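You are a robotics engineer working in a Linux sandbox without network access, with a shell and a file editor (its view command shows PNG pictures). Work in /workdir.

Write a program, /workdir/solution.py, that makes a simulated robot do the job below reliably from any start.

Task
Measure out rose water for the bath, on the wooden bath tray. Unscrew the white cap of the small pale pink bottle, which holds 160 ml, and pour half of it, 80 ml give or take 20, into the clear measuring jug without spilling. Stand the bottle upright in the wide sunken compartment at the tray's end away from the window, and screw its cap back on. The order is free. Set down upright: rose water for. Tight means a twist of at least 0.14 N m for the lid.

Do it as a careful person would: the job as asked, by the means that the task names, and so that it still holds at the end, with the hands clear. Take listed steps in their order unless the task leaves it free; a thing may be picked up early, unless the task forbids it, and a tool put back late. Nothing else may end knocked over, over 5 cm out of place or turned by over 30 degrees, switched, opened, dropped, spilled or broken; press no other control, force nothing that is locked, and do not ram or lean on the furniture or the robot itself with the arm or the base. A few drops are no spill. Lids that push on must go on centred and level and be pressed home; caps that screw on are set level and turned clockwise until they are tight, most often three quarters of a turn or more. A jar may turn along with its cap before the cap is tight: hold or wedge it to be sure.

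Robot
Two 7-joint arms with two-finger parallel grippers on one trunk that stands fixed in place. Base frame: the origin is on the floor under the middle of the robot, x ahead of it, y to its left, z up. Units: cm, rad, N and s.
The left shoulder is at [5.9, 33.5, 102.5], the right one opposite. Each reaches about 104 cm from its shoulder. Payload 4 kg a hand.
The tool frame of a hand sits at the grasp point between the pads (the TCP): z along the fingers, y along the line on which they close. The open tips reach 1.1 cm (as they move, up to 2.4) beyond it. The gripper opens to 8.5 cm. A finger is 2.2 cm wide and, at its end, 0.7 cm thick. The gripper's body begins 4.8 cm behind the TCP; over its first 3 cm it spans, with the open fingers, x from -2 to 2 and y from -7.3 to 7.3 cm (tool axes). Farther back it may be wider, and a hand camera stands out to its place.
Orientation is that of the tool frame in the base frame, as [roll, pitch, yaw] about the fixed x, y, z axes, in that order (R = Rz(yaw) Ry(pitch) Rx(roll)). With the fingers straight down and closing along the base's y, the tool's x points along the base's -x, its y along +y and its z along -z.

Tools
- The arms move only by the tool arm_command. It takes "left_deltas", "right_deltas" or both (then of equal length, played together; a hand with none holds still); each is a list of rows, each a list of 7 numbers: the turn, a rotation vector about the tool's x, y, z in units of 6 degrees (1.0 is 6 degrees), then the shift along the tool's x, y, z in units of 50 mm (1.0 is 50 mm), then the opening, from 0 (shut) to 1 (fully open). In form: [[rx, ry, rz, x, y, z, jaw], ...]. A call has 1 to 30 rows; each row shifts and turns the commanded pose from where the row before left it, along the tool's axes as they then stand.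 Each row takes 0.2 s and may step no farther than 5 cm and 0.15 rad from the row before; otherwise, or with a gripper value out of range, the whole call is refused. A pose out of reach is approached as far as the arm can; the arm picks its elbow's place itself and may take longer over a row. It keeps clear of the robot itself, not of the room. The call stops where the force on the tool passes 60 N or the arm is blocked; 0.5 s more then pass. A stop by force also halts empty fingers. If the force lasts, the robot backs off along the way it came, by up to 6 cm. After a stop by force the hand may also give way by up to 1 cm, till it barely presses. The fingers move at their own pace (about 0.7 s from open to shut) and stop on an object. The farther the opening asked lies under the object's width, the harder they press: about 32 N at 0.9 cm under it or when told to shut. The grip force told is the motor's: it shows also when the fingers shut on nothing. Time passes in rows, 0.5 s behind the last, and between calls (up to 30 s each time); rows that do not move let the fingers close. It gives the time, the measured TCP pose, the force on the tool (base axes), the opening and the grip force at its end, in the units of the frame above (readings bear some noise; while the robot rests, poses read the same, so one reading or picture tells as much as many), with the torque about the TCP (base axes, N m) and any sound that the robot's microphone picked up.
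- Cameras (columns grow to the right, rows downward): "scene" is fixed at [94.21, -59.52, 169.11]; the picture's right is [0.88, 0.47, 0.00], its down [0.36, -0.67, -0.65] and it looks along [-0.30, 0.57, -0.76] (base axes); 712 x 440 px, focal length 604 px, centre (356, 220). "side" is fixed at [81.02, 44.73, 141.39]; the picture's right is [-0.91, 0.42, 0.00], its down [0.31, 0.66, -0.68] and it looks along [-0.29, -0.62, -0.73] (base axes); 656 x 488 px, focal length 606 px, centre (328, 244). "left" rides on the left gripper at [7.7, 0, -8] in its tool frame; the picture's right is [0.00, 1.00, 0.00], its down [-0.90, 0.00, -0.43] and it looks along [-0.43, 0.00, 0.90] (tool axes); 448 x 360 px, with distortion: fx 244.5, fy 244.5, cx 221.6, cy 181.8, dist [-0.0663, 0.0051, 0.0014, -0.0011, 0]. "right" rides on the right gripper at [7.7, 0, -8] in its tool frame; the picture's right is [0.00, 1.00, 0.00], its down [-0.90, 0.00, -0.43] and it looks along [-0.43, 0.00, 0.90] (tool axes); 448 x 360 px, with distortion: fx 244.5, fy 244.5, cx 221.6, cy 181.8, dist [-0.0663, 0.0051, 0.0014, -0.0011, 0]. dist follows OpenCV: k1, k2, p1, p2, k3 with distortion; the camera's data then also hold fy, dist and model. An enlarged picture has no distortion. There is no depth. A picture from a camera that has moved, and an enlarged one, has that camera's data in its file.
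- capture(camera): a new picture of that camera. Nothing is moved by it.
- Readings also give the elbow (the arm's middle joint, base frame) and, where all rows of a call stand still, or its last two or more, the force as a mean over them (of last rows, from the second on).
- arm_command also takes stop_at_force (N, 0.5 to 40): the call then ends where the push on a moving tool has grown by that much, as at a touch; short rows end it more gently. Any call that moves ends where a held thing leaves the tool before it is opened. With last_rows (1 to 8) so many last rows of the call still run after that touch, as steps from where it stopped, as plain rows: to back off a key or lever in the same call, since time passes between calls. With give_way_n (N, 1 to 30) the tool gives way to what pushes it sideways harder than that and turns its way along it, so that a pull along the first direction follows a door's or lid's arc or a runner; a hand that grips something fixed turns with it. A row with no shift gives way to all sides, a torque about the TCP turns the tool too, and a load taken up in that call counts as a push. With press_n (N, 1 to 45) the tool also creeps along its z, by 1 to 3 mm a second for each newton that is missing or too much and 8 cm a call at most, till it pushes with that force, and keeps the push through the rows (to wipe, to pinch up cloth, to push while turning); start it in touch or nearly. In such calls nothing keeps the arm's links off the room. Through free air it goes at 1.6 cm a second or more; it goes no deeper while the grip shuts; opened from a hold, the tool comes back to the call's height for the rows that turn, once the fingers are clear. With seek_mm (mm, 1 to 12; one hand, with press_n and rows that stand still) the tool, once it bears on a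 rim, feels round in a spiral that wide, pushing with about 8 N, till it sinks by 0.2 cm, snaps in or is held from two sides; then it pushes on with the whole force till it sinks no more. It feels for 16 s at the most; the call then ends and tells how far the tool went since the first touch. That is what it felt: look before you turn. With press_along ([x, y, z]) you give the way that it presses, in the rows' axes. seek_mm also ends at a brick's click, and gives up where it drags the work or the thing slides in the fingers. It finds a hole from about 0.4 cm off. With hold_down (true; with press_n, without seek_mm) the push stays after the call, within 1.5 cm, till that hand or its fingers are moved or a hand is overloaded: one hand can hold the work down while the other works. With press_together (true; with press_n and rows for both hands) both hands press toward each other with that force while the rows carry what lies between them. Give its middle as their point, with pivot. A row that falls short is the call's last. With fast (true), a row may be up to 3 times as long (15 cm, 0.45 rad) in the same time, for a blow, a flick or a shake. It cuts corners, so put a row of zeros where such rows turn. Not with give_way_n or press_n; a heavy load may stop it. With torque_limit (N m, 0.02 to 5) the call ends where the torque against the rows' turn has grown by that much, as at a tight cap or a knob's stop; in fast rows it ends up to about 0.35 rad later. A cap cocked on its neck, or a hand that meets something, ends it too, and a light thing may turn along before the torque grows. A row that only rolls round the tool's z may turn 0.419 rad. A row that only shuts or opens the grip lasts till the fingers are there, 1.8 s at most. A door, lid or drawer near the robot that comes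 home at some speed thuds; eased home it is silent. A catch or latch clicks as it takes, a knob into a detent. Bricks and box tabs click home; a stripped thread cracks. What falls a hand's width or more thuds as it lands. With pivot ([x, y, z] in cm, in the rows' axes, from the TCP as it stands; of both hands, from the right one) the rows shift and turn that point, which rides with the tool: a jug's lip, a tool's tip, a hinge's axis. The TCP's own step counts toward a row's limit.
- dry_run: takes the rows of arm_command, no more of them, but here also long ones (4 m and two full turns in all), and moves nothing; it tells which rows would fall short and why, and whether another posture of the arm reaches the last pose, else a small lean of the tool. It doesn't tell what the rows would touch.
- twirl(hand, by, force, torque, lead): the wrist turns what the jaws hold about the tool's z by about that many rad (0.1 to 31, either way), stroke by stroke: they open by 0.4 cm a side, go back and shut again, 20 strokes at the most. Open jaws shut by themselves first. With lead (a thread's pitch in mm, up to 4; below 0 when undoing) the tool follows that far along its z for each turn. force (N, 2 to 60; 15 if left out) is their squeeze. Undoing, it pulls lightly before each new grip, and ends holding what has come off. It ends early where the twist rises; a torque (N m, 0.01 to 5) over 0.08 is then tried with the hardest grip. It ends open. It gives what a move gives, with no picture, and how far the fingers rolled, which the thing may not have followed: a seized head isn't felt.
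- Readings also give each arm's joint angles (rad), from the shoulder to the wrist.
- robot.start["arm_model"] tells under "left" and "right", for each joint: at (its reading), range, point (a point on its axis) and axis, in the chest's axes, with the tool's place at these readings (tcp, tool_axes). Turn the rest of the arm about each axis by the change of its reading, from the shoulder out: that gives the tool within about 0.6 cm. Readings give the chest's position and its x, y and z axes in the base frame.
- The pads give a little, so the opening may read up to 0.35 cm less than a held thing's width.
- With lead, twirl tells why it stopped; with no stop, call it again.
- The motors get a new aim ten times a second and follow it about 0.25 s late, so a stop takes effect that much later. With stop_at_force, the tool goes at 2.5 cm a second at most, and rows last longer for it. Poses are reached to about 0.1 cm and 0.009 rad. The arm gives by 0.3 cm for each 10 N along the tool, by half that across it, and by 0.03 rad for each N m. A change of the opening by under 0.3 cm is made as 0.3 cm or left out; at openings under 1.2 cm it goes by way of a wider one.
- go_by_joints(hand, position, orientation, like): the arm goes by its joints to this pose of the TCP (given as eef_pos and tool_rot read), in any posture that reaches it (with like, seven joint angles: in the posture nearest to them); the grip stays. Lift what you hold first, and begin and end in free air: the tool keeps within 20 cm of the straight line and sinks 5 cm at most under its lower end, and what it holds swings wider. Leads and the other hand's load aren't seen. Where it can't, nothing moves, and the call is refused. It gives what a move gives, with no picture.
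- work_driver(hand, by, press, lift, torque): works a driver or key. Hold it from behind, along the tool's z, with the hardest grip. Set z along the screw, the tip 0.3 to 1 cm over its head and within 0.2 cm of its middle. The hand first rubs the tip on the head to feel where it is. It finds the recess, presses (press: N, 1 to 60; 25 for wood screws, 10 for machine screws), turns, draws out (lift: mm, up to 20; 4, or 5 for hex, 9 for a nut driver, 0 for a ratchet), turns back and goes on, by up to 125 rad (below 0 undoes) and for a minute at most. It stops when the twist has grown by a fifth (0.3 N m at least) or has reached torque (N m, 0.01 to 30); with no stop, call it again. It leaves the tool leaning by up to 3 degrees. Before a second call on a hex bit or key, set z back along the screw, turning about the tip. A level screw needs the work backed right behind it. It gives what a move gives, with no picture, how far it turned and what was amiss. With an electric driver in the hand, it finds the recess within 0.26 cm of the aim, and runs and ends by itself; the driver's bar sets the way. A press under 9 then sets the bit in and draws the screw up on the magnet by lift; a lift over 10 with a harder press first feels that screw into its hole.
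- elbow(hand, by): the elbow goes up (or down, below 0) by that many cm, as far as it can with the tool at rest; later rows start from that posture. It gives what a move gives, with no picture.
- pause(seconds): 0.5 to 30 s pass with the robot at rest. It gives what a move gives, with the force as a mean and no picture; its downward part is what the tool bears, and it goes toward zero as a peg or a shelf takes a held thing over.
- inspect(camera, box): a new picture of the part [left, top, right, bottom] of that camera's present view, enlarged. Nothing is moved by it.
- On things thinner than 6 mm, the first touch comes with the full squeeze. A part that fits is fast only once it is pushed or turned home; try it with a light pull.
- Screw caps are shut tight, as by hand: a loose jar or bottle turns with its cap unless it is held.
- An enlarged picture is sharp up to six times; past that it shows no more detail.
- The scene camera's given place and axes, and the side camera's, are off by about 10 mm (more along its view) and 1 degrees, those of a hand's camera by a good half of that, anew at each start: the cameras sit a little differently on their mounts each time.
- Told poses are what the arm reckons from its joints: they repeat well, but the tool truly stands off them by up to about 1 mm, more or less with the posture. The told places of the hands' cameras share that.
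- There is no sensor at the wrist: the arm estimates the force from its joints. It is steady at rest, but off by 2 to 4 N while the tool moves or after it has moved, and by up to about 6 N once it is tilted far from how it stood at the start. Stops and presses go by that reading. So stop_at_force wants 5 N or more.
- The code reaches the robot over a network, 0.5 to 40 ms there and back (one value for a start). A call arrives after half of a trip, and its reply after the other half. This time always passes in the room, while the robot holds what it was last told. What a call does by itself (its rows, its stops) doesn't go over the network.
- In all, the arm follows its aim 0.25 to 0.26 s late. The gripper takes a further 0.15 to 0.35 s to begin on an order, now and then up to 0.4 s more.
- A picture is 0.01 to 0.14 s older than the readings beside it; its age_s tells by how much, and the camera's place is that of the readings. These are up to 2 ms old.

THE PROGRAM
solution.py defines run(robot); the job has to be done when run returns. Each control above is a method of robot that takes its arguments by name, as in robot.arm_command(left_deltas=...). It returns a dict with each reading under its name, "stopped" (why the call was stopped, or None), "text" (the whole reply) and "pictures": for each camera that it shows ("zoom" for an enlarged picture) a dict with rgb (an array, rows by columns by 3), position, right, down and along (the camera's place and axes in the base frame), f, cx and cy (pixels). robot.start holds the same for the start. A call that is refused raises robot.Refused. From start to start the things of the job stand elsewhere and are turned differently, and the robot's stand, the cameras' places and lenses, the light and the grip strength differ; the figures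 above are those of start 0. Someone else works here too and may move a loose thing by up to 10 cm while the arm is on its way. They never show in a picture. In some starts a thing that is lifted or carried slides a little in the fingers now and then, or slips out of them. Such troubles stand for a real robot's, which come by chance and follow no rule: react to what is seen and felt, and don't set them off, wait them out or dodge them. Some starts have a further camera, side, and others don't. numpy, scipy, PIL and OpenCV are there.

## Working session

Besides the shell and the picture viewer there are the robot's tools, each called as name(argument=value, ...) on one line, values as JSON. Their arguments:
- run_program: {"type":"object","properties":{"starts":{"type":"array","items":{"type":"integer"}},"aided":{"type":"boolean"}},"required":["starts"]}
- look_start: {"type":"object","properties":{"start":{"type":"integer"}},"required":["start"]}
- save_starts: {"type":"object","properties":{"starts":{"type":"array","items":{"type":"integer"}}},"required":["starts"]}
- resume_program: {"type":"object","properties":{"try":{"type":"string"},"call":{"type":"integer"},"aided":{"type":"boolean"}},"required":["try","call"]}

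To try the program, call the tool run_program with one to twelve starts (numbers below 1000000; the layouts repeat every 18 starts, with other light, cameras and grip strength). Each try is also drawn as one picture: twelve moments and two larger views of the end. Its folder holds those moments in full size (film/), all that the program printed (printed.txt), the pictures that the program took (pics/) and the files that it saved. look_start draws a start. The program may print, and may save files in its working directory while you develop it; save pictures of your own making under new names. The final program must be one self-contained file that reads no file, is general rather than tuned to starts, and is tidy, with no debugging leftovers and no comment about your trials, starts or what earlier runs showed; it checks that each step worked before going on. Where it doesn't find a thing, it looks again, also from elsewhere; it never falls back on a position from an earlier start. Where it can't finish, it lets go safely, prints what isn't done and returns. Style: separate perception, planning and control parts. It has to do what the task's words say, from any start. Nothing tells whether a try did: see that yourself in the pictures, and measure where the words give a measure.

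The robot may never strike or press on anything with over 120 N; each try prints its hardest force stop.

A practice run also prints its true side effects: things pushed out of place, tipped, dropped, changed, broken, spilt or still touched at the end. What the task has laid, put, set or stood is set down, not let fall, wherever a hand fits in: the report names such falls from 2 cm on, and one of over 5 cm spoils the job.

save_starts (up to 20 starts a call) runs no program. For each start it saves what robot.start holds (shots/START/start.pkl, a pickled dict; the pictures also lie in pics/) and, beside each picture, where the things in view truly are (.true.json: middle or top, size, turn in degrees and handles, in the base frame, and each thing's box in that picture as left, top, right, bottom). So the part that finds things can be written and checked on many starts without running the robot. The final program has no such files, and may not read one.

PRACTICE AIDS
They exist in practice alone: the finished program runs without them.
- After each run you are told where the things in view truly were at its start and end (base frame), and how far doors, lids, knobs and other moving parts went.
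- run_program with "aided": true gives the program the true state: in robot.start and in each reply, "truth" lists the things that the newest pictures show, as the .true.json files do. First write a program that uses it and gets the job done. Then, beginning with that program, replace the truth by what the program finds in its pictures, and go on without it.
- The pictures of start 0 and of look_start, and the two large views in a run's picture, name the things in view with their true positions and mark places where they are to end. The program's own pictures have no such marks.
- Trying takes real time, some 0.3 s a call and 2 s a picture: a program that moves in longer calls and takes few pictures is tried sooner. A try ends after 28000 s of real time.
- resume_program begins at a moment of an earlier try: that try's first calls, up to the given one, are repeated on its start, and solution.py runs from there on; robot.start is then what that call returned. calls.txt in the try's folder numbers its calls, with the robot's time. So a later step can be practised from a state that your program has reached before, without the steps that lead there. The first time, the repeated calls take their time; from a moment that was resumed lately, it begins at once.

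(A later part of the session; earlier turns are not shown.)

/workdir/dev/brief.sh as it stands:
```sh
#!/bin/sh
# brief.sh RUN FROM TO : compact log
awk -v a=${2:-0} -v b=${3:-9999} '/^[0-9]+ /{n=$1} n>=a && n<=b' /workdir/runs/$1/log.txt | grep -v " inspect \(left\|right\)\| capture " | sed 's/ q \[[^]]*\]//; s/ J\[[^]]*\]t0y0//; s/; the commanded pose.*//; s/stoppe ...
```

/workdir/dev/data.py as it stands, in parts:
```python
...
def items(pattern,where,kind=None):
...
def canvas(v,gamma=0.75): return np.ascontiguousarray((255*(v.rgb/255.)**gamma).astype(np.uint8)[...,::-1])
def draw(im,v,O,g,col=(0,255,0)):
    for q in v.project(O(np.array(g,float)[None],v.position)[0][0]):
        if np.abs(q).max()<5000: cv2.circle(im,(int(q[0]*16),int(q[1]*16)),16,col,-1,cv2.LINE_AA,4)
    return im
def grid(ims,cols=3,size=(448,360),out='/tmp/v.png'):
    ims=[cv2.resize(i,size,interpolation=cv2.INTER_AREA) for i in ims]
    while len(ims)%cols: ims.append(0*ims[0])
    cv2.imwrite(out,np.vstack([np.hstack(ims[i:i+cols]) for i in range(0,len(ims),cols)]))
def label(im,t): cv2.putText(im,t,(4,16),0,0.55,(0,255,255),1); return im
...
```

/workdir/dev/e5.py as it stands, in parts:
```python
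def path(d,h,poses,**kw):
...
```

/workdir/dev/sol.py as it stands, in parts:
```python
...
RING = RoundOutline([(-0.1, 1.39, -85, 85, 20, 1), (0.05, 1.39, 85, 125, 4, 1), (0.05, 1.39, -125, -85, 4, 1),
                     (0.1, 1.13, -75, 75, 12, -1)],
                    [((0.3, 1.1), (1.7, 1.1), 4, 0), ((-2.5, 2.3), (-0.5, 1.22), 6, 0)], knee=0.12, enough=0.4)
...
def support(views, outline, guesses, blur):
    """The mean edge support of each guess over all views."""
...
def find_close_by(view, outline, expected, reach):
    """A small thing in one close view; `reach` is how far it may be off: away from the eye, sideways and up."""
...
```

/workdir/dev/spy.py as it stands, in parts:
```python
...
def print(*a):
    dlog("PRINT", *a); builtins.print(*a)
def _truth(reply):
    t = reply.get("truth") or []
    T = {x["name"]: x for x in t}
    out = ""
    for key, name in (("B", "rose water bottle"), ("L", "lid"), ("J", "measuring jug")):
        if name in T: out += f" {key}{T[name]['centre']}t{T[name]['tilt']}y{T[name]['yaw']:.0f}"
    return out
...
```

```bash
cd /workdir; python3 dev/events.py '024_*'; dev/brief.sh 024_start34 54 72 200; dev/brief.sh 024_start5 20 48 200
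```

```text
024_start5 117 calls ml ['162', '79'] rolled ['-4.8', '4.74']
      58 re_out>pour>lift_to>bring slide [ 1.1  0.6 -4.4] tilt 1>4
      83 measure_out>pour>tip_out slide [-0.3 -0.2 -0.6] tilt 1>3
      104 press/seek
024_start34 110 calls ml ['162', '83'] rolled ['-5.4', '4.74']
      26 nd_at>carry>lift_to>bring slide [ 0.2  0.2 -2. ] tilt 0>1
      42 et_down>lower>feel_toward slide [-0.1 -0.1 -0.5] tilt 1>1
      65 measure_out>pour>swing cap slide 1.8>1.6 tilt 30
      77 measure_out>pour>bring slide [-0.2  0.  -0.5] tilt 1>2
      98 press/seek
024_start35 101 calls ml ['162', '84'] rolled ['-4.8', '4.74']
      57 measure_out>pour>swing cap slide 1.4>1.2 tilt 31
      88 press/seek
024_start37 99 calls ml ['162', '86'] rolled ['-5.0', '4.74']
      86 press/seek
    search CAP [62.35  5.79 72.66] off [-0.4  -0.12  0.34] score 0.68  0.3s
55 t81.9 unscrew>take_off>find_top>move left [62.71, 5.94, 76.37] w 5.83 F [-0.4, -0.7, 0.1]  B[63.0, 6.0, 64.4]t0y105 L[63.0, 6.0, 71.4]t0y105 
56 t85.3 unscrew>take_off>find_top>move left [62.72, 5.93, 76.37] w 5.83 F [-1.2, -1.0, 1.0]  B[63.0, 6.0, 64.4]t0y105 L[63.0, 6.0, 71.4]t0y105 
    search CAP [63.38  6.07 72.45] off [0.64 0.16 0.13] score 0.77  0.4s
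58 t87.0 unscrew>take_off>move left [62.96, 6.0, 73.13] w 5.83 F [1.1, -2.6, 1.7]  B[63.0, 6.0, 64.4]t0y105 L[63.0, 6.0, 71.4]t0y105 
59 t88.3 unscrew>take_off>grip>stay left [62.98, 5.97, 73.17] w 2.71 F [0.7, -3.5, 2.5]  B[63.0, 6.1, 64.4]t0y105 L[63.0, 6.1, 71.3]t0y105 
60 t113.2 unscrew>take_off>twirl left [62.89, 5.97, 74.0] w 2.71 F [-0.3, -3.3, 2.2]  B[63.0, 6.1, 64.4]t0y105 L[62.9, 6.0, 72.2]t0y54 ['fingers rolled: -5.411', 'strokes: 3', 'stopped: it has come of
61 t114.8 unscrew>take_off>shift left [62.86, 6.02, 79.11] w 2.71 F [1.2, -2.7, 2.1]  B[63.0, 6.1, 64.4]t0y105 L[62.9, 6.1, 77.2]t0y54 
    search RING [62.87  6.06 70.22] off [0.11 0.15 0.01] score 0.67  0.2s
63 t117.2 unscrew>move left [55.72, 16.84, 88.24] w 2.71 F [0.5, -3.1, 1.5]  B[63.0, 6.1, 64.4]t0y105 L[55.7, 16.9, 86.4]t0y54 
64 t117.9 tip>move right [62.64, 5.98, 64.88] w 4.61 F [1.7, -3.3, -0.8]  B[63.0, 6.1, 64.4]t0y105 L[55.7, 16.9, 86.3]t0y54 
65 t122.0 measure_out>pour>swing left [67.73, 25.82, 94.31] w 2.71 F [-3.7, -3.8, 0.2]  B[63.0, 6.1, 64.4]t0y105 L[68.1, 25.2, 92.9]t30y13 
66 t123.0 measure_out>pour>lift_to>bring right [62.88, 6.05, 66.75] w 4.61 F [1.7, -3.0, -4.6]  B[63.2, 6.2, 66.3]t0y105 L[68.1, 25.2, 92.9]t30y14 
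    search RING [63.05  6.18 72.12] off [0.11 0.21 0.05] score 0.68  0.2s
68 t126.7 measure_out>pour>lift_to>bring right [62.97, 6.08, 80.79] w 4.61 F [2.0, -3.0, -4.5]  B[63.3, 6.2, 80.3]t0y105 L[68.0, 25.2, 92.9]t30y14 
    search RING [63.32  6.35 86.05] off [ 0.17  0.14 -0.11] score 0.48  0.2s
70 t129.1 measure_out>pour>line_up right [77.39, 2.12, 79.8] w 4.61 F [0.8, -3.1, -2.9]  B[77.7, 2.2, 79.3]t0y95 L[68.1, 25.2, 92.9]t30y14 
    search RING [77.72  2.19 85.1 ] off [-0.02 -0.22  0.05] score 0.61  0.2s
    search JUG [74.67 11.93 59.48] off [-0.06  1.09  0.37] score 0.65  0.1s
20 t45.6 take>approach>move right [84.22, -4.28, 66.44] w 6.63 F [-1.3, 1.2, 1.9]  B[84.1, -4.4, 66.2]t0y107 L[84.1, -4.4, 73.1]t0y107 
    search CAP [84.23 -4.34 73.87] off [-0.03 -0.01  0.03] score 0.65  0.2s
22 t46.6 take>close>move right [84.35, -4.36, 66.45] w 6.63 F [-1.2, 1.2, 2.5]  B[84.1, -4.4, 66.2]t0y107 L[84.1, -4.4, 73.1]t0y107 
23 t48.2 take>close>grip>stay right [84.3, -4.32, 66.49] w 4.59 F [-1.5, 1.1, 2.2]  B[84.1, -4.4, 66.2]t0y107 L[84.1, -4.4, 73.1]t0y107 
    search CAP [84.2  -4.4  73.84] off [-0.03 -0.06  0.01] score 0.67  0.1s
    level 10.450000000000008 162 ml
26 t50.1 stand_at>carry>lift_to>bring right [84.3, -4.31, 68.45] w 4.59 F [-2.2, 3.2, -0.3]  B[84.1, -4.4, 68.1]t0y107 L[84.1, -4.4, 75.1]t0y107 
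    search CAP [84.23 -4.33 75.78] off [ 0.04  0.05 -0.02] score 0.65  0.1s
28 t55.1 stand_at>carry>bring right [73.0, 5.87, 68.53] w 4.59 F [0.1, 0.3, -2.8]  B[72.8, 5.8, 68.2]t0y106 L[72.8, 5.8, 75.2]t0y106 
    search CAP [72.94  5.83 75.89] off [ 0.01 -0.03  0.03] score 0.63  0.1s
30 t56.4 stand_at>set_down>lower>bring right [72.87, 6.07, 68.49] w 4.59 F [0.7, 0.0, -2.1]  B[72.7, 6.0, 68.2]t0y106 L[72.7, 5.9, 75.1]t0y106 
    search CAP [72.79  5.98 75.83] off [-0.01 -0.05 -0.02] score 0.63  0.1s
32 t61.6 stand_at>set_down>lower>feel_toward right [72.87, 6.05, 64.68] w 4.59 F [0.8, 1.6, 1.2]  B[72.7, 5.9, 64.4]t0y106 L[72.7, 5.9, 71.4]t0y106 ["stop 23 (right hand): the force on the tool change
    search CAP [72.77  6.   72.07] off [-0.04  0.03  0.05] score 0.65  0.1s
34 t62.9 stand_at>set_down>grip>stay right [72.86, 6.05, 64.68] w 6.63 F [0.7, 1.4, 1.1]  B[72.7, 6.0, 64.4]t0y106 L[72.7, 6.0, 71.3]t0y106 
35 t64.2 stand_at>set_down>stay right [72.87, 6.05, 64.68] w 6.63 F [0.7, 1.5, 1.1]  B[72.7, 6.0, 64.4]t0y106 L[72.7, 6.0, 71.3]t0y106 
    search CAP [72.78  6.02 72.07] off [0.   0.02 0.03] score 0.64  0.2s
37 t65.2 stand_at>set_down>close>move right [72.73, 5.99, 64.7] w 6.63 F [0.7, 1.5, 0.6]  B[72.7, 6.0, 64.4]t0y106 L[72.7, 6.0, 71.3]t0y106 
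38 t66.8 stand_at>set_down>close>grip>stay right [72.76, 6.0, 64.68] w 4.59 F [0.7, 1.0, 1.0]  B[72.7, 6.0, 64.4]t0y106 L[72.7, 6.0, 71.3]t0y106 
    search CAP [72.77  6.01 72.07] off [-0.01 -0.01  0.03] score 0.64  0.1s
40 t67.6 tip>move right [72.76, 6.0, 64.68] w 4.59 F [0.9, 1.0, 1.0]  B[72.7, 6.0, 64.4]t0y106 L[72.7, 6.0, 71.3]t0y106 
    search CAP [72.77  6.02 72.06] off [ 0.12 -0.04 -0.  ] score 0.63  0.1s
42 t70.3 unscrew>take_off>find_top>move left [69.9, 7.2, 84.08] w 5.85 F [-0.9, 0.9, 1.7]  B[72.7, 6.0, 64.4]t0y106 L[72.7, 6.0, 71.3]t0y106 
43 t71.8 unscrew>take_off>find_top>move left [72.76, 6.05, 76.08] w 5.85 F [0.0, 1.7, 2.1]  B[72.7, 6.0, 64.4]t0y106 L[72.7, 6.0, 71.3]t0y106 
    search CAP [71.91  5.9  72.64] off [-0.86 -0.12  0.58] score 0.72  0.3s
45 t75.4 unscrew>take_off>find_top>move left [72.69, 6.06, 76.03] w 5.85 F [0.5, -0.5, 1.4]  B[72.7, 6.0, 64.4]t0y106 L[72.7, 6.0, 71.3]t0y106 
46 t78.9 unscrew>take_off>find_top>move left [72.74, 6.07, 76.01] w 5.85 F [0.0, -0.5, 1.0]  B[72.7, 6.0, 64.4]t0y106 L[72.7, 6.0, 71.3]t0y106 
    search CAP [73.29  6.04 72.41] off [0.52 0.02 0.35] score 0.76  0.3s
48 t80.5 unscrew>take_off>move left [72.69, 5.99, 72.91] w 5.85 F [-0.9, 0.0, 1.7]  B[72.7, 6.0, 64.4]t0y106 L[72.7, 6.0, 71.3]t0y106 
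```

```bash
cd /workdir; dev/brief.sh 024_start5 55 76 210; echo; grep -h -A1 "pour>lift_to>bring>sight_held" runs/024_*/log.txt | grep search
```

```text
55 t110.6 measure_out>pour>swing left [77.89, 20.78, 94.08] w 2.72 F [-0.5, 0.9, 1.8]  B[72.6, 5.9, 64.4]t0y106 L[78.2, 20.0, 92.7]t31y13 
56 t111.5 measure_out>pour>lift_to>bring right [73.09, 6.0, 66.67] w 4.59 F [-1.0, -0.3, -2.2]  B[73.0, 6.0, 66.4]t1y106 L[78.2, 19.9, 92.8]t31y13 
    search RING [73.41  6.17 71.92] off [ 0.39  0.14 -0.04] score 0.67  0.2s
58 t115.2 measure_out>pour>lift_to>bring right [72.97, 5.96, 80.75] w 4.11 F [-0.6, -0.1, -2.8]  B[74.0, 6.6, 76.1]t4y105 L[78.2, 19.9, 92.8]t31y13 
59 t116.3 measure_out>pour>lift_to>bring>sight_held>stay right [72.98, 5.99, 80.72] w 4.11 F [-0.7, 0.0, -3.0]  B[74.0, 6.6, 76.0]t3y105 L[78.2, 19.9, 92.8]t31y13 
    search RING [74.68  7.   81.45] off [ 1.27  0.76 -0.47] score 0.63  0.2s
61 t119.4 measure_out>pour>set_down>lower>bring right [71.13, 4.97, 72.94] w 4.11 F [-1.9, -0.8, -1.6]  B[72.2, 5.6, 68.3]t3y105 L[78.2, 19.9, 92.8]t31y13 
62 t120.5 measure_out>pour>set_down>lower>bring>sight_held>stay right [71.15, 4.96, 72.95] w 4.11 F [-2.0, -0.8, -1.6]  B[72.3, 5.6, 68.3]t3y105 L[78.2, 19.9, 92.8]t31y13 
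    search RING [72.72  5.94 73.85] off [ 1.13  0.73 -0.3 ] score 0.64  0.2s
64 t125.7 measure_out>pour>set_down>lower>feel_toward right [71.23, 4.94, 69.14] w 4.08 F [-2.0, -0.8, 1.5]  B[72.3, 5.6, 64.5]t3y105 L[78.2, 19.9, 92.8]t31y13 ["stop 22 (right hand): the force on the tool chan
65 t126.8 measure_out>pour>set_down>lower>sight_held>stay right [71.11, 4.87, 69.14] w 4.08 F [-2.5, -1.0, 1.4]  B[72.3, 5.5, 64.5]t2y105 L[78.2, 19.9, 92.8]t31y13 
    search RING [72.68  5.82 70.01] off [ 1.14  0.7  -0.33] score 0.69  0.2s
67 t128.3 measure_out>pour>set_down>grip>stay right [71.11, 4.87, 69.12] w 6.6 F [-2.2, -0.8, 0.9]  B[72.1, 5.3, 64.4]t0y105 L[78.2, 19.9, 92.8]t31y13 
68 t129.6 measure_out>pour>set_down>stay right [71.11, 4.87, 69.14] w 6.6 F [-2.0, -0.7, 0.9]  B[72.1, 5.3, 64.4]t0y105 L[78.2, 19.9, 92.8]t31y13 
    search RING [72.39  5.47 69.93] off [-0.3  -0.35 -0.  ] score 0.70  0.2s
70 t131.4 measure_out>pour>set_down>close>move right [72.33, 5.56, 64.58] w 6.6 F [-2.8, 0.4, 0.2]  B[72.1, 5.3, 64.4]t0y105 L[78.2, 19.9, 92.8]t31y13 
71 t133.0 measure_out>pour>set_down>close>grip>stay right [72.39, 5.5, 64.64] w 4.59 F [-2.8, 0.0, -0.2]  B[72.1, 5.3, 64.4]t0y106 L[78.2, 19.9, 92.8]t31y13 
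    search RING [72.33  5.46 69.97] off [-0.06 -0.01  0.03] score 0.69  0.2s
73 t134.0 measure_out>pour>swing left [77.87, 20.76, 94.11] w 2.72 F [-0.9, 1.6, 2.0]  B[72.1, 5.3, 64.4]t0y106 L[78.2, 19.9, 92.8]t31y13 
74 t134.9 measure_out>pour>lift_to>bring right [72.3, 5.47, 66.62] w 4.59 F [-2.5, 1.2, -3.3]  B[72.0, 5.3, 66.4]t1y106 L[78.2, 19.9, 92.8]t31y13 
    search RING [72.18  5.45 71.96] off [-0.1   0.05  0.02] score 0.69  0.2s
76 t138.6 measure_out>pour>lift_to>bring right [72.16, 5.43, 80.64] w 4.59 F [-2.2, -0.4, -0.3]  B[71.9, 5.3, 80.4]t1y106 L[78.2, 19.9, 92.8]t31y13 

    search RING [63.05  6.18 72.12] off [0.11 0.21 0.05] score 0.68  0.2s
    search RING [63.32  6.35 86.05] off [ 0.17  0.14 -0.11] score 0.48  0.2s
    search RING [68.14 -3.32 71.8 ] off [0.28 0.08 0.  ] score 0.68  0.2s
    search RING [68.13 -3.18 85.87] off [ 0.03  0.03 -0.05] score 0.49  0.2s
    search RING [73.02  5.94 72.  ] off [ 0.11  0.   -0.01] score 0.66  0.2s
    search RING [72.96  5.9  86.11] off [-0.04 -0.01  0.03] score 0.55  0.2s
    search RING [73.41  6.17 71.92] off [ 0.39  0.14 -0.04] score 0.67  0.2s
    search RING [74.68  7.   81.45] off [ 1.27  0.76 -0.47] score 0.63  0.2s
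    search RING [72.18  5.45 71.96] off [-0.1   0.05  0.02] score 0.69  0.2s
    search RING [72.09  5.42 86.  ] off [ 0.02 -0.05  0.02] score 0.51  0.2s
```

```bash
cd /workdir; cat dev/data.py; grep -n "pour>lift_to>bring>sight_held\|line_up>sight_held" runs/024_*/log.txt | grep inspect | cut -c1-90
```

```text
import sys,pickle,glob,time; sys.path.insert(0,'/workdir/dev')
import sol
from sol import *
np.set_printoptions(precision=2, suppress=True, linewidth=220)
def items(pattern,where,kind=None):
    for f in sorted(glob.glob(f'/workdir/runs/{pattern}/p[0-9][0-9][0-9].pkl')):
        if f.endswith('p000.pkl'): continue
        d=pickle.load(open(f,'rb'))
        if all(w in d['where'] for w in where.split('&')):
            d['name']=f.split('/')[-2]+':'+f[-7:-4]
            d['view']=View(list(d['pictures'].values())[0],d['mount'])
            d['T']={t['name']:t for t in d.get('truth') or []}
            yield d
def canvas(v,gamma=0.75): return np.ascontiguousarray((255*(v.rgb/255.)**gamma).astype(np.uint8)[...,::-1])
def draw(im,v,O,g,col=(0,255,0)):
    for q in v.project(O(np.array(g,float)[None],v.position)[0][0]):
        if np.abs(q).max()<5000: cv2.circle(im,(int(q[0]*16),int(q[1]*16)),16,col,-1,cv2.LINE_AA,4)
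    return im
def grid(ims,cols=3,size=(448,360),out='/tmp/v.png'):
    ims=[cv2.resize(i,size,interpolation=cv2.INTER_AREA) for i in ims]
    while len(ims)%cols: ims.append(0*ims[0])
    cv2.imwrite(out,np.vstack([np.hstack(ims[i:i+cols]) for i in range(0,len(ims),cols)]))
def label(im,t): cv2.putText(im,t,(4,16),0,0.55,(0,255,255),1); return im
CAM=np.column_stack([[0,1,0],np.cross(unit(CAMERA_SIGHT),[0,1,0]),unit(CAMERA_SIGHT)])
def tool(v):
    A=v.told_axes@CAM.T
    return v.told_position-A@CAMERA_PLACE,A
runs/024_start34/log.txt:92:67 measure_out>pour>lift_to>bring>sight_held inspect right  B[
runs/024_start34/log.txt:95:69 measure_out>pour>lift_to>bring>sight_held inspect right  B[
runs/024_start34/log.txt:98:71 measure_out>pour>line_up>sight_held inspect right  B[77.7, 
runs/024_start35/log.txt:81:59 measure_out>pour>lift_to>bring>sight_held inspect right  B[
runs/024_start35/log.txt:84:61 measure_out>pour>lift_to>bring>sight_held inspect right  B[
runs/024_start35/log.txt:87:63 measure_out>pour>line_up>sight_held inspect right  B[82.7, 
runs/024_start37/log.txt:78:57 measure_out>pour>lift_to>bring>sight_held inspect right  B[
runs/024_start37/log.txt:81:59 measure_out>pour>lift_to>bring>sight_held inspect right  B[
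runs/024_start37/log.txt:84:61 measure_out>pour>line_up>sight_held inspect right  B[87.8, 
runs/024_start5/log.txt:78:57 measure_out>pour>lift_to>bring>sight_held inspect right  B[7
runs/024_start5/log.txt:82:60 measure_out>pour>lift_to>bring>sight_held>sight_slipped insp
runs/024_start5/log.txt:102:75 measure_out>pour>lift_to>bring>sight_held inspect right  B[
runs/024_start5/log.txt:105:77 measure_out>pour>lift_to>bring>sight_held inspect right  B[
runs/024_start5/log.txt:108:79 measure_out>pour>line_up>sight_held inspect right  B[87.7, 
```

```bash
cd /workdir; cat > /tmp/t7.py <<'EOF'
import sys; sys.path.insert(0,'/workdir/dev')
from data import *
ims=[]
for d in items('024_*','pour>&sight_held'):
    if 'set_down' in d['where'] or 'tip_out' in d['where']: continue
    v=d['view']; b=d['T']['rose water bottle']
    if b['centre'][2]<70: continue
    p=np.array(b['centre'])+[0,0,5.6]
    im=canvas(v); f=find_close_by(v,replace(RING,enough=0),p,[1,.5,1])
    draw(im,v,RING,f); ims.append(label(im,d['name'][4:]+' %.2f'%support([v],RING,f[None],1)[0]))
grid(ims[:12],4,(336,270))
EOF
python3 /tmp/t7.py
```

```text
(no output)
```

View /tmp/v.png

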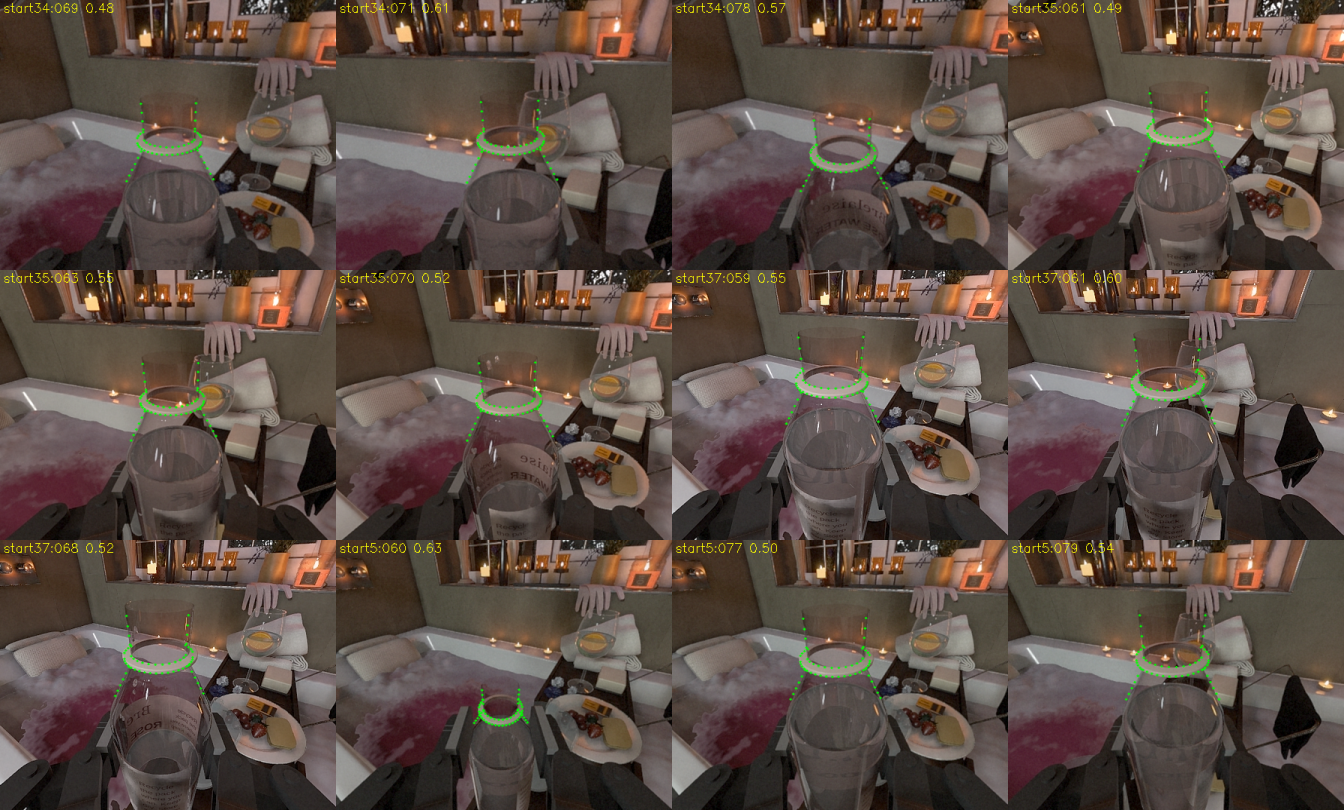

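```bash
cd /workdir; cat > /tmp/t8.py <<'EOF'
import sys; sys.path.insert(0,'/workdir/dev')
from data import *
rows=[]
for pat in ('017_*','022_*','024_*'):
  for d in items(pat,'pour>&sight_held'):
    v=d['view']; b=d['T'].get('rose water bottle')
    if not b or b['centre'][2]<70 or 'slipped' in d['where']: continue
    p=np.array(b['centre'])+[0,0,5.6]
    W=replace(RING,enough=0)
    f=find_close_by(v,W,p,[1.5,.4,2.6]); s=support([v],RING,f[None],1)[0]
    g=find_close_by(v,W,p+[0,0,3.4],[1.5,.4,2.6]); s2=support([v],RING,g[None],1)[0]
    rows.append((s,s2,np.linalg.norm(f-p),d['name'],d['where'][-30:],g-p))
rows.sort(key=lambda r:r[0])
for r in rows[:10]: print('%.2f %.2f %.2f'%r[:3],*r[3:])
rows.sort(key=lambda r:-r[1]); print()
for r in rows[:8]: print('%.2f %.2f %.2f'%r[:3],*r[3:])
print(len(rows), np.percentile([r[0] for r in rows],[0,10,50,90]), np.percentile([r[1] for r in rows],[10,50,90,100]))
EOF
python3 /tmp/t8.py; grep -h -A1 "sight_held" runs/020_*/log.txt 2>/dev/null | head -3
```

```text
0.48 0.34 0.21 024_start34:069 >pour>lift_to>bring>sight_held [1.47 0.44 3.1 ]
0.49 0.32 0.34 024_start35:061 >pour>lift_to>bring>sight_held [0.87 1.05 2.54]
0.50 0.29 0.40 024_start5:077 >pour>lift_to>bring>sight_held [0.68 0.01 2.24]
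0.51 0.34 0.47 017_start22:062 re_out>pour>tip_out>sight_held [-0.59 -0.12  0.8 ]
0.52 0.29 0.43 024_start37:068 sure_out>pour>bring>sight_held [0.42 0.6  2.19]
0.52 0.31 0.41 024_start35:070 sure_out>pour>bring>sight_held [1.17 0.55 2.54]
0.53 0.35 0.38 022_start37:103 re_out>pour>tip_out>sight_held [0.8  0.63 2.49]
0.53 0.35 0.39 022_start36:066 re_out>pour>tip_out>sight_held [1.43 0.42 2.46]
0.54 0.32 0.38 022_start37:098 measure_out>pour>sight_held [0.76 0.53 2.57]
0.54 0.34 1.57 017_start26:072 re_out>pour>tip_out>sight_held [0.71 0.38 3.61]

0.61 0.42 0.21 024_start34:071 re_out>pour>line_up>sight_held [-1.08 -0.65  0.8 ]
0.55 0.40 0.52 017_start25:062 re_out>pour>tip_out>sight_held [-0.57 -0.14  0.8 ]
0.58 0.39 0.63 017_start24:057 measure_out>pour>sight_held [1.19 0.96 1.92]
0.57 0.37 0.11 024_start34:078 sure_out>pour>bring>sight_held [-1.12 -0.84  0.8 ]
0.56 0.36 0.15 022_start35:103 re_out>pour>tip_out>sight_held [1.2  0.76 2.75]
0.56 0.36 0.14 022_start35:098 measure_out>pour>sight_held [1.38 0.49 2.69]
0.60 0.36 0.07 024_start37:061 re_out>pour>line_up>sight_held [-0.95 -0.43  2.25]
0.63 0.36 0.45 022_start38:061 measure_out>pour>sight_held [1.21 0.82 2.02]
55 [0.48 0.52 0.57 0.62] [0.31 0.34 0.36 0.42]
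```

run_program(starts=[2000,2001,2002,2003,2004,2005,2006,2007,2008,2009,2010,2011], aided=true)

```text
start 2000: the program ran to its end; ended at 318 s after 124 calls; force stops 0; side effects: none; picture: runs/025_start2000/film.png
truly, at the start (base frame, cm): rose water bottle middle [77.6, -5.1, 66.2], turned -40.0 degrees; measuring jug middle [81.2, 6.0, 64.6], turned 0.0 degrees; bath tray's end compartment top [68.0, 1.0, 57.0], turned -90.0 degrees; lid middle [77.6, -5.1, 73.1], turned -40.0 degrees
truly, at the end (base frame, cm): rose water bottle middle [67.5, 0.9, 64.4], turned -45.0 degrees; measuring jug middle [81.2, 6.0, 64.6], turned 0.0 degrees; bath tray's end compartment top [68.0, 1.0, 57.0], turned -90.0 degrees; lid middle [67.5, 0.9, 71.5], turned 102.0 degrees; strawberry middle [92.4, -2.4, 60.3], turned 70.0 degrees; bunch of grapes middle [93.8, 1.7, 60.9], turned -80.0 degrees; cheese slice middle [94.5, -6.3, 60.6], turned -78.0 degrees; snack plate middle [94.8, -1.2, 59.8], turned -90.0 degrees; cheese slice middle [94.5, -6.1, 60.2], turned -83.0 degrees; strawberry middle [97.0, -1.4, 60.3], turned -78.0 degrees; chocolate bar middle [100.5, -2.3, 60.4], turned -101.0 degrees; bath tray middle [99.4, 1.0, 58.0], turned -90.0 degrees; crumpled wrapper middle [102.8, 8.6, 59.9], turned -80.0 degrees
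truly, parts that move: wire book rest turns from 0 (shut) to 35 (open) degrees: -0 at the start, -0 to -0 on the way, -0 at the end
Trouble: the left hand did not get where it was sent (out of reach)
Not done: screwing the cap on tight

start 2001: the program ran to its end; ended at 221 s after 99 calls; force stops 0; side effects: none; picture: runs/025_start2001/film.png
truly, at the start (base frame, cm): rose water bottle middle [83.5, -5.3, 66.2], turned 2.0 degrees; measuring jug middle [86.2, 6.0, 64.6], turned 0.0 degrees; bath tray's end compartment top [73.0, 1.0, 57.0], turned -90.0 degrees
truly, at the end (base frame, cm): rose water bottle middle [72.6, 5.7, 64.4], turned -1.0 degrees; measuring jug middle [86.2, 6.0, 64.6], turned 0.0 degrees; bath tray's end compartment top [73.0, 1.0, 57.0], turned -90.0 degrees; lid middle [72.6, 5.7, 71.3], turned 18.0 degrees; strawberry middle [97.4, -2.4, 60.3], turned 70.0 degrees; bunch of grapes middle [98.8, 1.7, 60.9], turned -80.0 degrees; cheese slice middle [99.5, -6.2, 60.6], turned -78.0 degrees; cheese slice middle [99.5, -6.1, 60.2], turned -83.0 degrees; snack plate middle [99.8, -1.2, 59.8], turned -90.0 degrees; strawberry middle [102.0, -1.4, 60.3], turned -78.0 degrees
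truly, parts that move: wire book rest turns from 0 (shut) to 35 (open) degrees: -0 at the start, -0 to -0 on the way, -0 at the end
Done.

start 2002: the program ran to its end; ended at 204 s after 100 calls; force stops 0; side effects: none; picture: runs/025_start2002/film.png
truly, at the start (base frame, cm): rose water bottle middle [74.6, 0.2, 66.2], turned -70.0 degrees; measuring jug middle [76.2, 11.0, 64.6], turned 0.0 degrees; bath tray's end compartment top [63.0, 6.0, 57.0], turned -90.0 degrees; lid middle [74.6, 0.2, 73.1], turned -70.0 degrees
truly, at the end (base frame, cm): rose water bottle middle [62.7, 6.0, 64.4], turned -76.0 degrees; measuring jug middle [76.2, 11.0, 64.6], turned 0.0 degrees; bath tray's end compartment top [63.0, 6.0, 57.0], turned -90.0 degrees; lid middle [62.7, 6.0, 71.3], turned -35.0 degrees; strawberry middle [87.4, 2.6, 60.3], turned 70.0 degrees; bunch of grapes middle [88.8, 6.7, 60.9], turned -80.0 degrees; cheese slice middle [89.5, -1.2, 60.6], turned -78.0 degrees; cheese slice middle [89.5, -1.1, 60.2], turned -83.0 degrees; snack plate middle [89.8, 3.8, 59.8], turned -90.0 degrees; strawberry middle [92.0, 3.6, 60.3], turned -78.0 degrees
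truly, parts that move: wire book rest turns from 0 (shut) to 35 (open) degrees: -0 at the start, -0 to -0 on the way, -0 at the end
Done.

start 2003: the program ran to its end; ended at 207 s after 100 calls; force stops 0; side effects: none; picture: runs/025_start2003/film.png
truly, at the start (base frame, cm): rose water bottle middle [84.1, -4.4, 66.2], turned 107.0 degrees; measuring jug middle [86.2, 6.0, 64.6], turned 0.0 degrees; bath tray's end compartment top [73.0, 1.0, 57.0], turned -90.0 degrees
truly, at the end (base frame, cm): rose water bottle middle [72.8, 5.8, 64.4], turned 105.0 degrees; measuring jug middle [86.2, 6.0, 64.6], turned 0.0 degrees; bath tray's end compartment top [73.0, 1.0, 57.0], turned -90.0 degrees; lid middle [72.8, 5.8, 71.3], turned 127.0 degrees; strawberry middle [97.4, -2.4, 60.3], turned 70.0 degrees; bunch of grapes middle [98.8, 1.7, 60.9], turned -80.0 degrees; cheese slice middle [99.5, -6.2, 60.6], turned -78.0 degrees; cheese slice middle [99.5, -6.1, 60.2], turned -83.0 degrees; snack plate middle [99.8, -1.2, 59.8], turned -90.0 degrees; strawberry middle [102.0, -1.4, 60.3], turned -78.0 degrees
truly, parts that move: wire book rest turns from 0 (shut) to 35 (open) degrees: -0 at the start, -0 to -0 on the way, -0 at the end
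Done.

start 2004: the program ran to its end; ended at 202 s after 98 calls; force stops 0; side effects: none; picture: runs/025_start2004/film.png
truly, at the start (base frame, cm): rose water bottle middle [76.8, -7.0, 66.2], turned 140.0 degrees; measuring jug middle [81.2, 6.0, 64.6], turned 0.0 degrees; bath tray's end compartment top [68.0, 1.0, 57.0], turned -90.0 degrees; lid middle [76.8, -7.0, 73.1], turned 140.0 degrees
truly, at the end (base frame, cm): rose water bottle middle [67.6, 0.7, 64.4], turned 136.0 degrees; measuring jug middle [81.2, 6.0, 64.6], turned 0.0 degrees; bath tray's end compartment top [68.0, 1.0, 57.0], turned -90.0 degrees; lid middle [67.6, 0.7, 71.3], turned 148.0 degrees; strawberry middle [92.4, -2.4, 60.3], turned 70.0 degrees; cheese slice middle [94.5, -6.2, 60.6], turned -78.0 degrees; bunch of grapes middle [93.8, 1.7, 60.9], turned -80.0 degrees; cheese slice middle [94.5, -6.1, 60.2], turned -83.0 degrees; snack plate middle [94.8, -1.2, 59.8], turned -90.0 degrees; strawberry middle [97.0, -1.4, 60.3], turned -78.0 degrees
truly, parts that move: wire book rest turns from 0 (shut) to 35 (open) degrees: -0 at the start, -0 to -0 on the way, -0 at the end
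Done.

start 2005: the program ran to its end; ended at 309 s after 124 calls; force stops 0; side effects: none; picture: runs/025_start2005/film.png
truly, at the start (base frame, cm): rose water bottle middle [75.6, -5.9, 66.2], turned 15.0 degrees; measuring jug middle [81.2, 6.0, 64.6], turned 0.0 degrees; bath tray's end compartment top [68.0, 1.0, 57.0], turned -90.0 degrees; lid middle [75.6, -5.9, 73.1], turned 15.0 degrees
truly, at the end (base frame, cm): rose water bottle middle [67.6, 0.8, 64.4], turned 15.0 degrees; measuring jug middle [81.2, 6.0, 64.6], turned 0.0 degrees; bath tray's end compartment top [68.0, 1.0, 57.0], turned -90.0 degrees; lid middle [67.6, 0.8, 71.4], turned 77.0 degrees; strawberry middle [92.4, -2.4, 60.3], turned 70.0 degrees; bunch of grapes middle [93.8, 1.7, 60.9], turned -80.0 degrees; cheese slice middle [94.5, -6.2, 60.6], turned -78.0 degrees; cheese slice middle [94.5, -6.1, 60.2], turned -83.0 degrees; snack plate middle [94.8, -1.2, 59.8], turned -90.0 degrees; strawberry middle [97.0, -1.4, 60.3], turned -78.0 degrees
truly, parts that move: wire book rest turns from 0 (shut) to 35 (open) degrees: -0 at the start, -0 to -0 on the way, -0 at the end
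Done.

start 2006: the program ran to its end; ended at 220 s after 99 calls; force stops 0; side effects: none; picture: runs/025_start2006/film.png
truly, at the start (base frame, cm): rose water bottle middle [81.0, -3.7, 66.2], turned -6.0 degrees; measuring jug middle [81.2, 6.0, 64.6], turned 0.0 degrees; bath tray's end compartment top [68.0, 1.0, 57.0], turned -90.0 degrees
truly, at the end (base frame, cm): rose water bottle middle [67.6, 0.9, 64.4], turned -15.0 degrees; measuring jug middle [81.2, 6.0, 64.6], turned 0.0 degrees; bath tray's end compartment top [68.0, 1.0, 57.0], turned -90.0 degrees; lid middle [67.6, 0.9, 71.3], turned 5.0 degrees; strawberry middle [92.4, -2.4, 60.3], turned 70.0 degrees; bunch of grapes middle [93.8, 1.7, 60.9], turned -80.0 degrees; cheese slice middle [94.5, -6.3, 60.6], turned -78.0 degrees; cheese slice middle [94.5, -6.1, 60.2], turned -83.0 degrees; snack plate middle [94.8, -1.2, 59.8], turned -90.0 degrees; strawberry middle [97.0, -1.4, 60.3], turned -78.0 degrees
truly, parts that move: wire book rest turns from 0 (shut) to 35 (open) degrees: -0 at the start, -0 to -0 on the way, -0 at the end
Done.

start 2007: the program ran to its end; ended at 218 s after 99 calls; force stops 0; side effects: none; picture: runs/025_start2007/film.png
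truly, at the start (base frame, cm): rose water bottle middle [85.6, -10.2, 66.2], turned -80.0 degrees; measuring jug middle [86.2, 1.0, 64.6], turned 0.0 degrees; bath tray's end compartment top [73.0, -4.0, 57.0], turned -90.0 degrees
truly, at the end (base frame, cm): rose water bottle middle [73.0, 0.9, 64.4], turned -75.0 degrees; measuring jug middle [86.2, 1.0, 64.6], turned 0.0 degrees; bath tray's end compartment top [73.0, -4.0, 57.0], turned -90.0 degrees; lid middle [73.0, 0.9, 71.3], turned -63.0 degrees; strawberry middle [97.4, -7.4, 60.3], turned 70.0 degrees; bunch of grapes middle [98.8, -3.3, 60.9], turned -80.0 degrees; cheese slice middle [99.5, -11.3, 60.6], turned -78.0 degrees; cheese slice middle [99.5, -11.1, 60.2], turned -83.0 degrees; snack plate middle [99.8, -6.2, 59.8], turned -90.0 degrees; strawberry middle [102.0, -6.4, 60.3], turned -78.0 degrees
truly, parts that move: wire book rest turns from 0 (shut) to 35 (open) degrees: -0 at the start, -0 to -0 on the way, -0 at the end
Done.

start 2008: the program ran to its end; ended at 221 s after 99 calls; force stops 0; side effects: none; picture: runs/025_start2008/film.png
truly, at the start (base frame, cm): rose water bottle middle [85.0, -7.0, 66.2], turned 46.0 degrees; measuring jug middle [86.2, 6.0, 64.6], turned 0.0 degrees; bath tray's end compartment top [73.0, 1.0, 57.0], turned -90.0 degrees
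truly, at the end (base frame, cm): rose water bottle middle [72.8, 5.9, 64.4], turned 45.0 degrees; measuring jug middle [86.2, 6.0, 64.6], turned 0.0 degrees; bath tray's end compartment top [73.0, 1.0, 57.0], turned -90.0 degrees; lid middle [72.8, 5.9, 71.3], turned 69.0 degrees; strawberry middle [97.4, -2.4, 60.3], turned 70.0 degrees; bunch of grapes middle [98.8, 1.7, 60.9], turned -80.0 degrees; cheese slice middle [99.5, -6.2, 60.6], turned -78.0 degrees; cheese slice middle [99.5, -6.1, 60.2], turned -83.0 degrees; snack plate middle [99.8, -1.2, 59.8], turned -90.0 degrees; strawberry middle [102.0, -1.4, 60.3], turned -78.0 degrees
truly, parts that move: wire book rest turns from 0 (shut) to 35 (open) degrees: -0 at the start, -0 to -0 on the way, -0 at the end
Done.

start 2009: the program ran to its end; ended at 218 s after 99 calls; force stops 0; side effects: none; picture: runs/025_start2009/film.png
truly, at the start (base frame, cm): rose water bottle middle [80.3, -11.3, 66.2], turned -16.0 degrees; measuring jug middle [81.2, 1.0, 64.6], turned 0.0 degrees; bath tray's end compartment top [68.0, -4.0, 57.0], turned -90.0 degrees; lid middle [80.3, -11.3, 73.1], turned -16.0 degrees
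truly, at the end (base frame, cm): rose water bottle middle [67.6, -3.4, 64.4], turned -15.0 degrees; measuring jug middle [81.2, 1.0, 64.6], turned 0.0 degrees; bath tray's end compartment top [68.0, -4.0, 57.0], turned -90.0 degrees; lid middle [67.6, -3.4, 71.3], turned -6.0 degrees; strawberry middle [92.4, -7.4, 60.3], turned 70.0 degrees; bunch of grapes middle [93.8, -3.3, 60.9], turned -80.0 degrees; cheese slice middle [94.5, -11.3, 60.6], turned -78.0 degrees; cheese slice middle [94.5, -11.1, 60.2], turned -83.0 degrees; snack plate middle [94.8, -6.2, 59.8], turned -90.0 degrees; strawberry middle [97.0, -6.4, 60.3], turned -78.0 degrees
truly, parts that move: wire book rest turns from 0 (shut) to 35 (open) degrees: -0 at the start, -0 to -0 on the way, -0 at the end
Done.

start 2010: the program ran to its end; ended at 207 s after 98 calls; force stops 0; side effects: none; picture: runs/025_start2010/film.png
truly, at the start (base frame, cm): rose water bottle middle [79.5, -10.2, 66.2], turned -162.0 degrees; measuring jug middle [81.2, 1.0, 64.6], turned 0.0 degrees; bath tray's end compartment top [68.0, -4.0, 57.0], turned -90.0 degrees
truly, at the end (base frame, cm): rose water bottle middle [68.3, -2.6, 64.4], turned -165.0 degrees; measuring jug middle [81.2, 1.0, 64.6], turned 0.0 degrees; bath tray's end compartment top [68.0, -4.0, 57.0], turned -90.0 degrees; lid middle [68.3, -2.6, 71.3], turned -152.0 degrees; strawberry middle [92.4, -7.4, 60.3], turned 70.0 degrees; bunch of grapes middle [93.8, -3.3, 60.9], turned -80.0 degrees; cheese slice middle [94.5, -11.3, 60.6], turned -78.0 degrees; cheese slice middle [94.5, -11.1, 60.2], turned -83.0 degrees; snack plate middle [94.8, -6.2, 59.8], turned -90.0 degrees; strawberry middle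 [97.0, -6.4, 60.3], turned -78.0 degrees; chocolate bar middle [100.5, -7.3, 60.4], turned -101.0 degrees
truly, parts that move: wire book rest turns from 0 (shut) to 35 (open) degrees: -0 at the start, -0 to -0 on the way, -0 at the end
Done.

start 2011: the program ran to its end; ended at 222 s after 99 calls; force stops 0; side effects: none; picture: runs/025_start2011/film.png
truly, at the start (base frame, cm): rose water bottle middle [80.6, -6.3, 66.2], turned -102.0 degrees; measuring jug middle [86.2, 6.0, 64.6], turned 0.0 degrees; bath tray's end compartment top [73.0, 1.0, 57.0], turned -90.0 degrees; lid middle [80.7, -6.3, 73.2], turned -102.0 degrees
truly, at the end (base frame, cm): rose water bottle middle [72.5, 5.8, 64.4], turned -104.0 degrees; measuring jug middle [86.2, 6.0, 64.6], turned 0.0 degrees; bath tray's end compartment top [73.0, 1.0, 57.0], turned -90.0 degrees; lid middle [72.5, 5.8, 71.3], turned -84.0 degrees; strawberry middle [97.4, -2.4, 60.3], turned 70.0 degrees; bunch of grapes middle [98.8, 1.7, 60.9], turned -80.0 degrees; cheese slice middle [99.5, -6.2, 60.6], turned -78.0 degrees; cheese slice middle [99.5, -6.1, 60.2], turned -83.0 degrees; snack plate middle [99.8, -1.2, 59.8], turned -90.0 degrees; strawberry middle [102.0, -1.4, 60.3], turned -78.0 degrees
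truly, parts that move: wire book rest turns from 0 (shut) to 35 (open) degrees: -0 at the start, -0 to -0 on the way, -0 at the end
Done.
```

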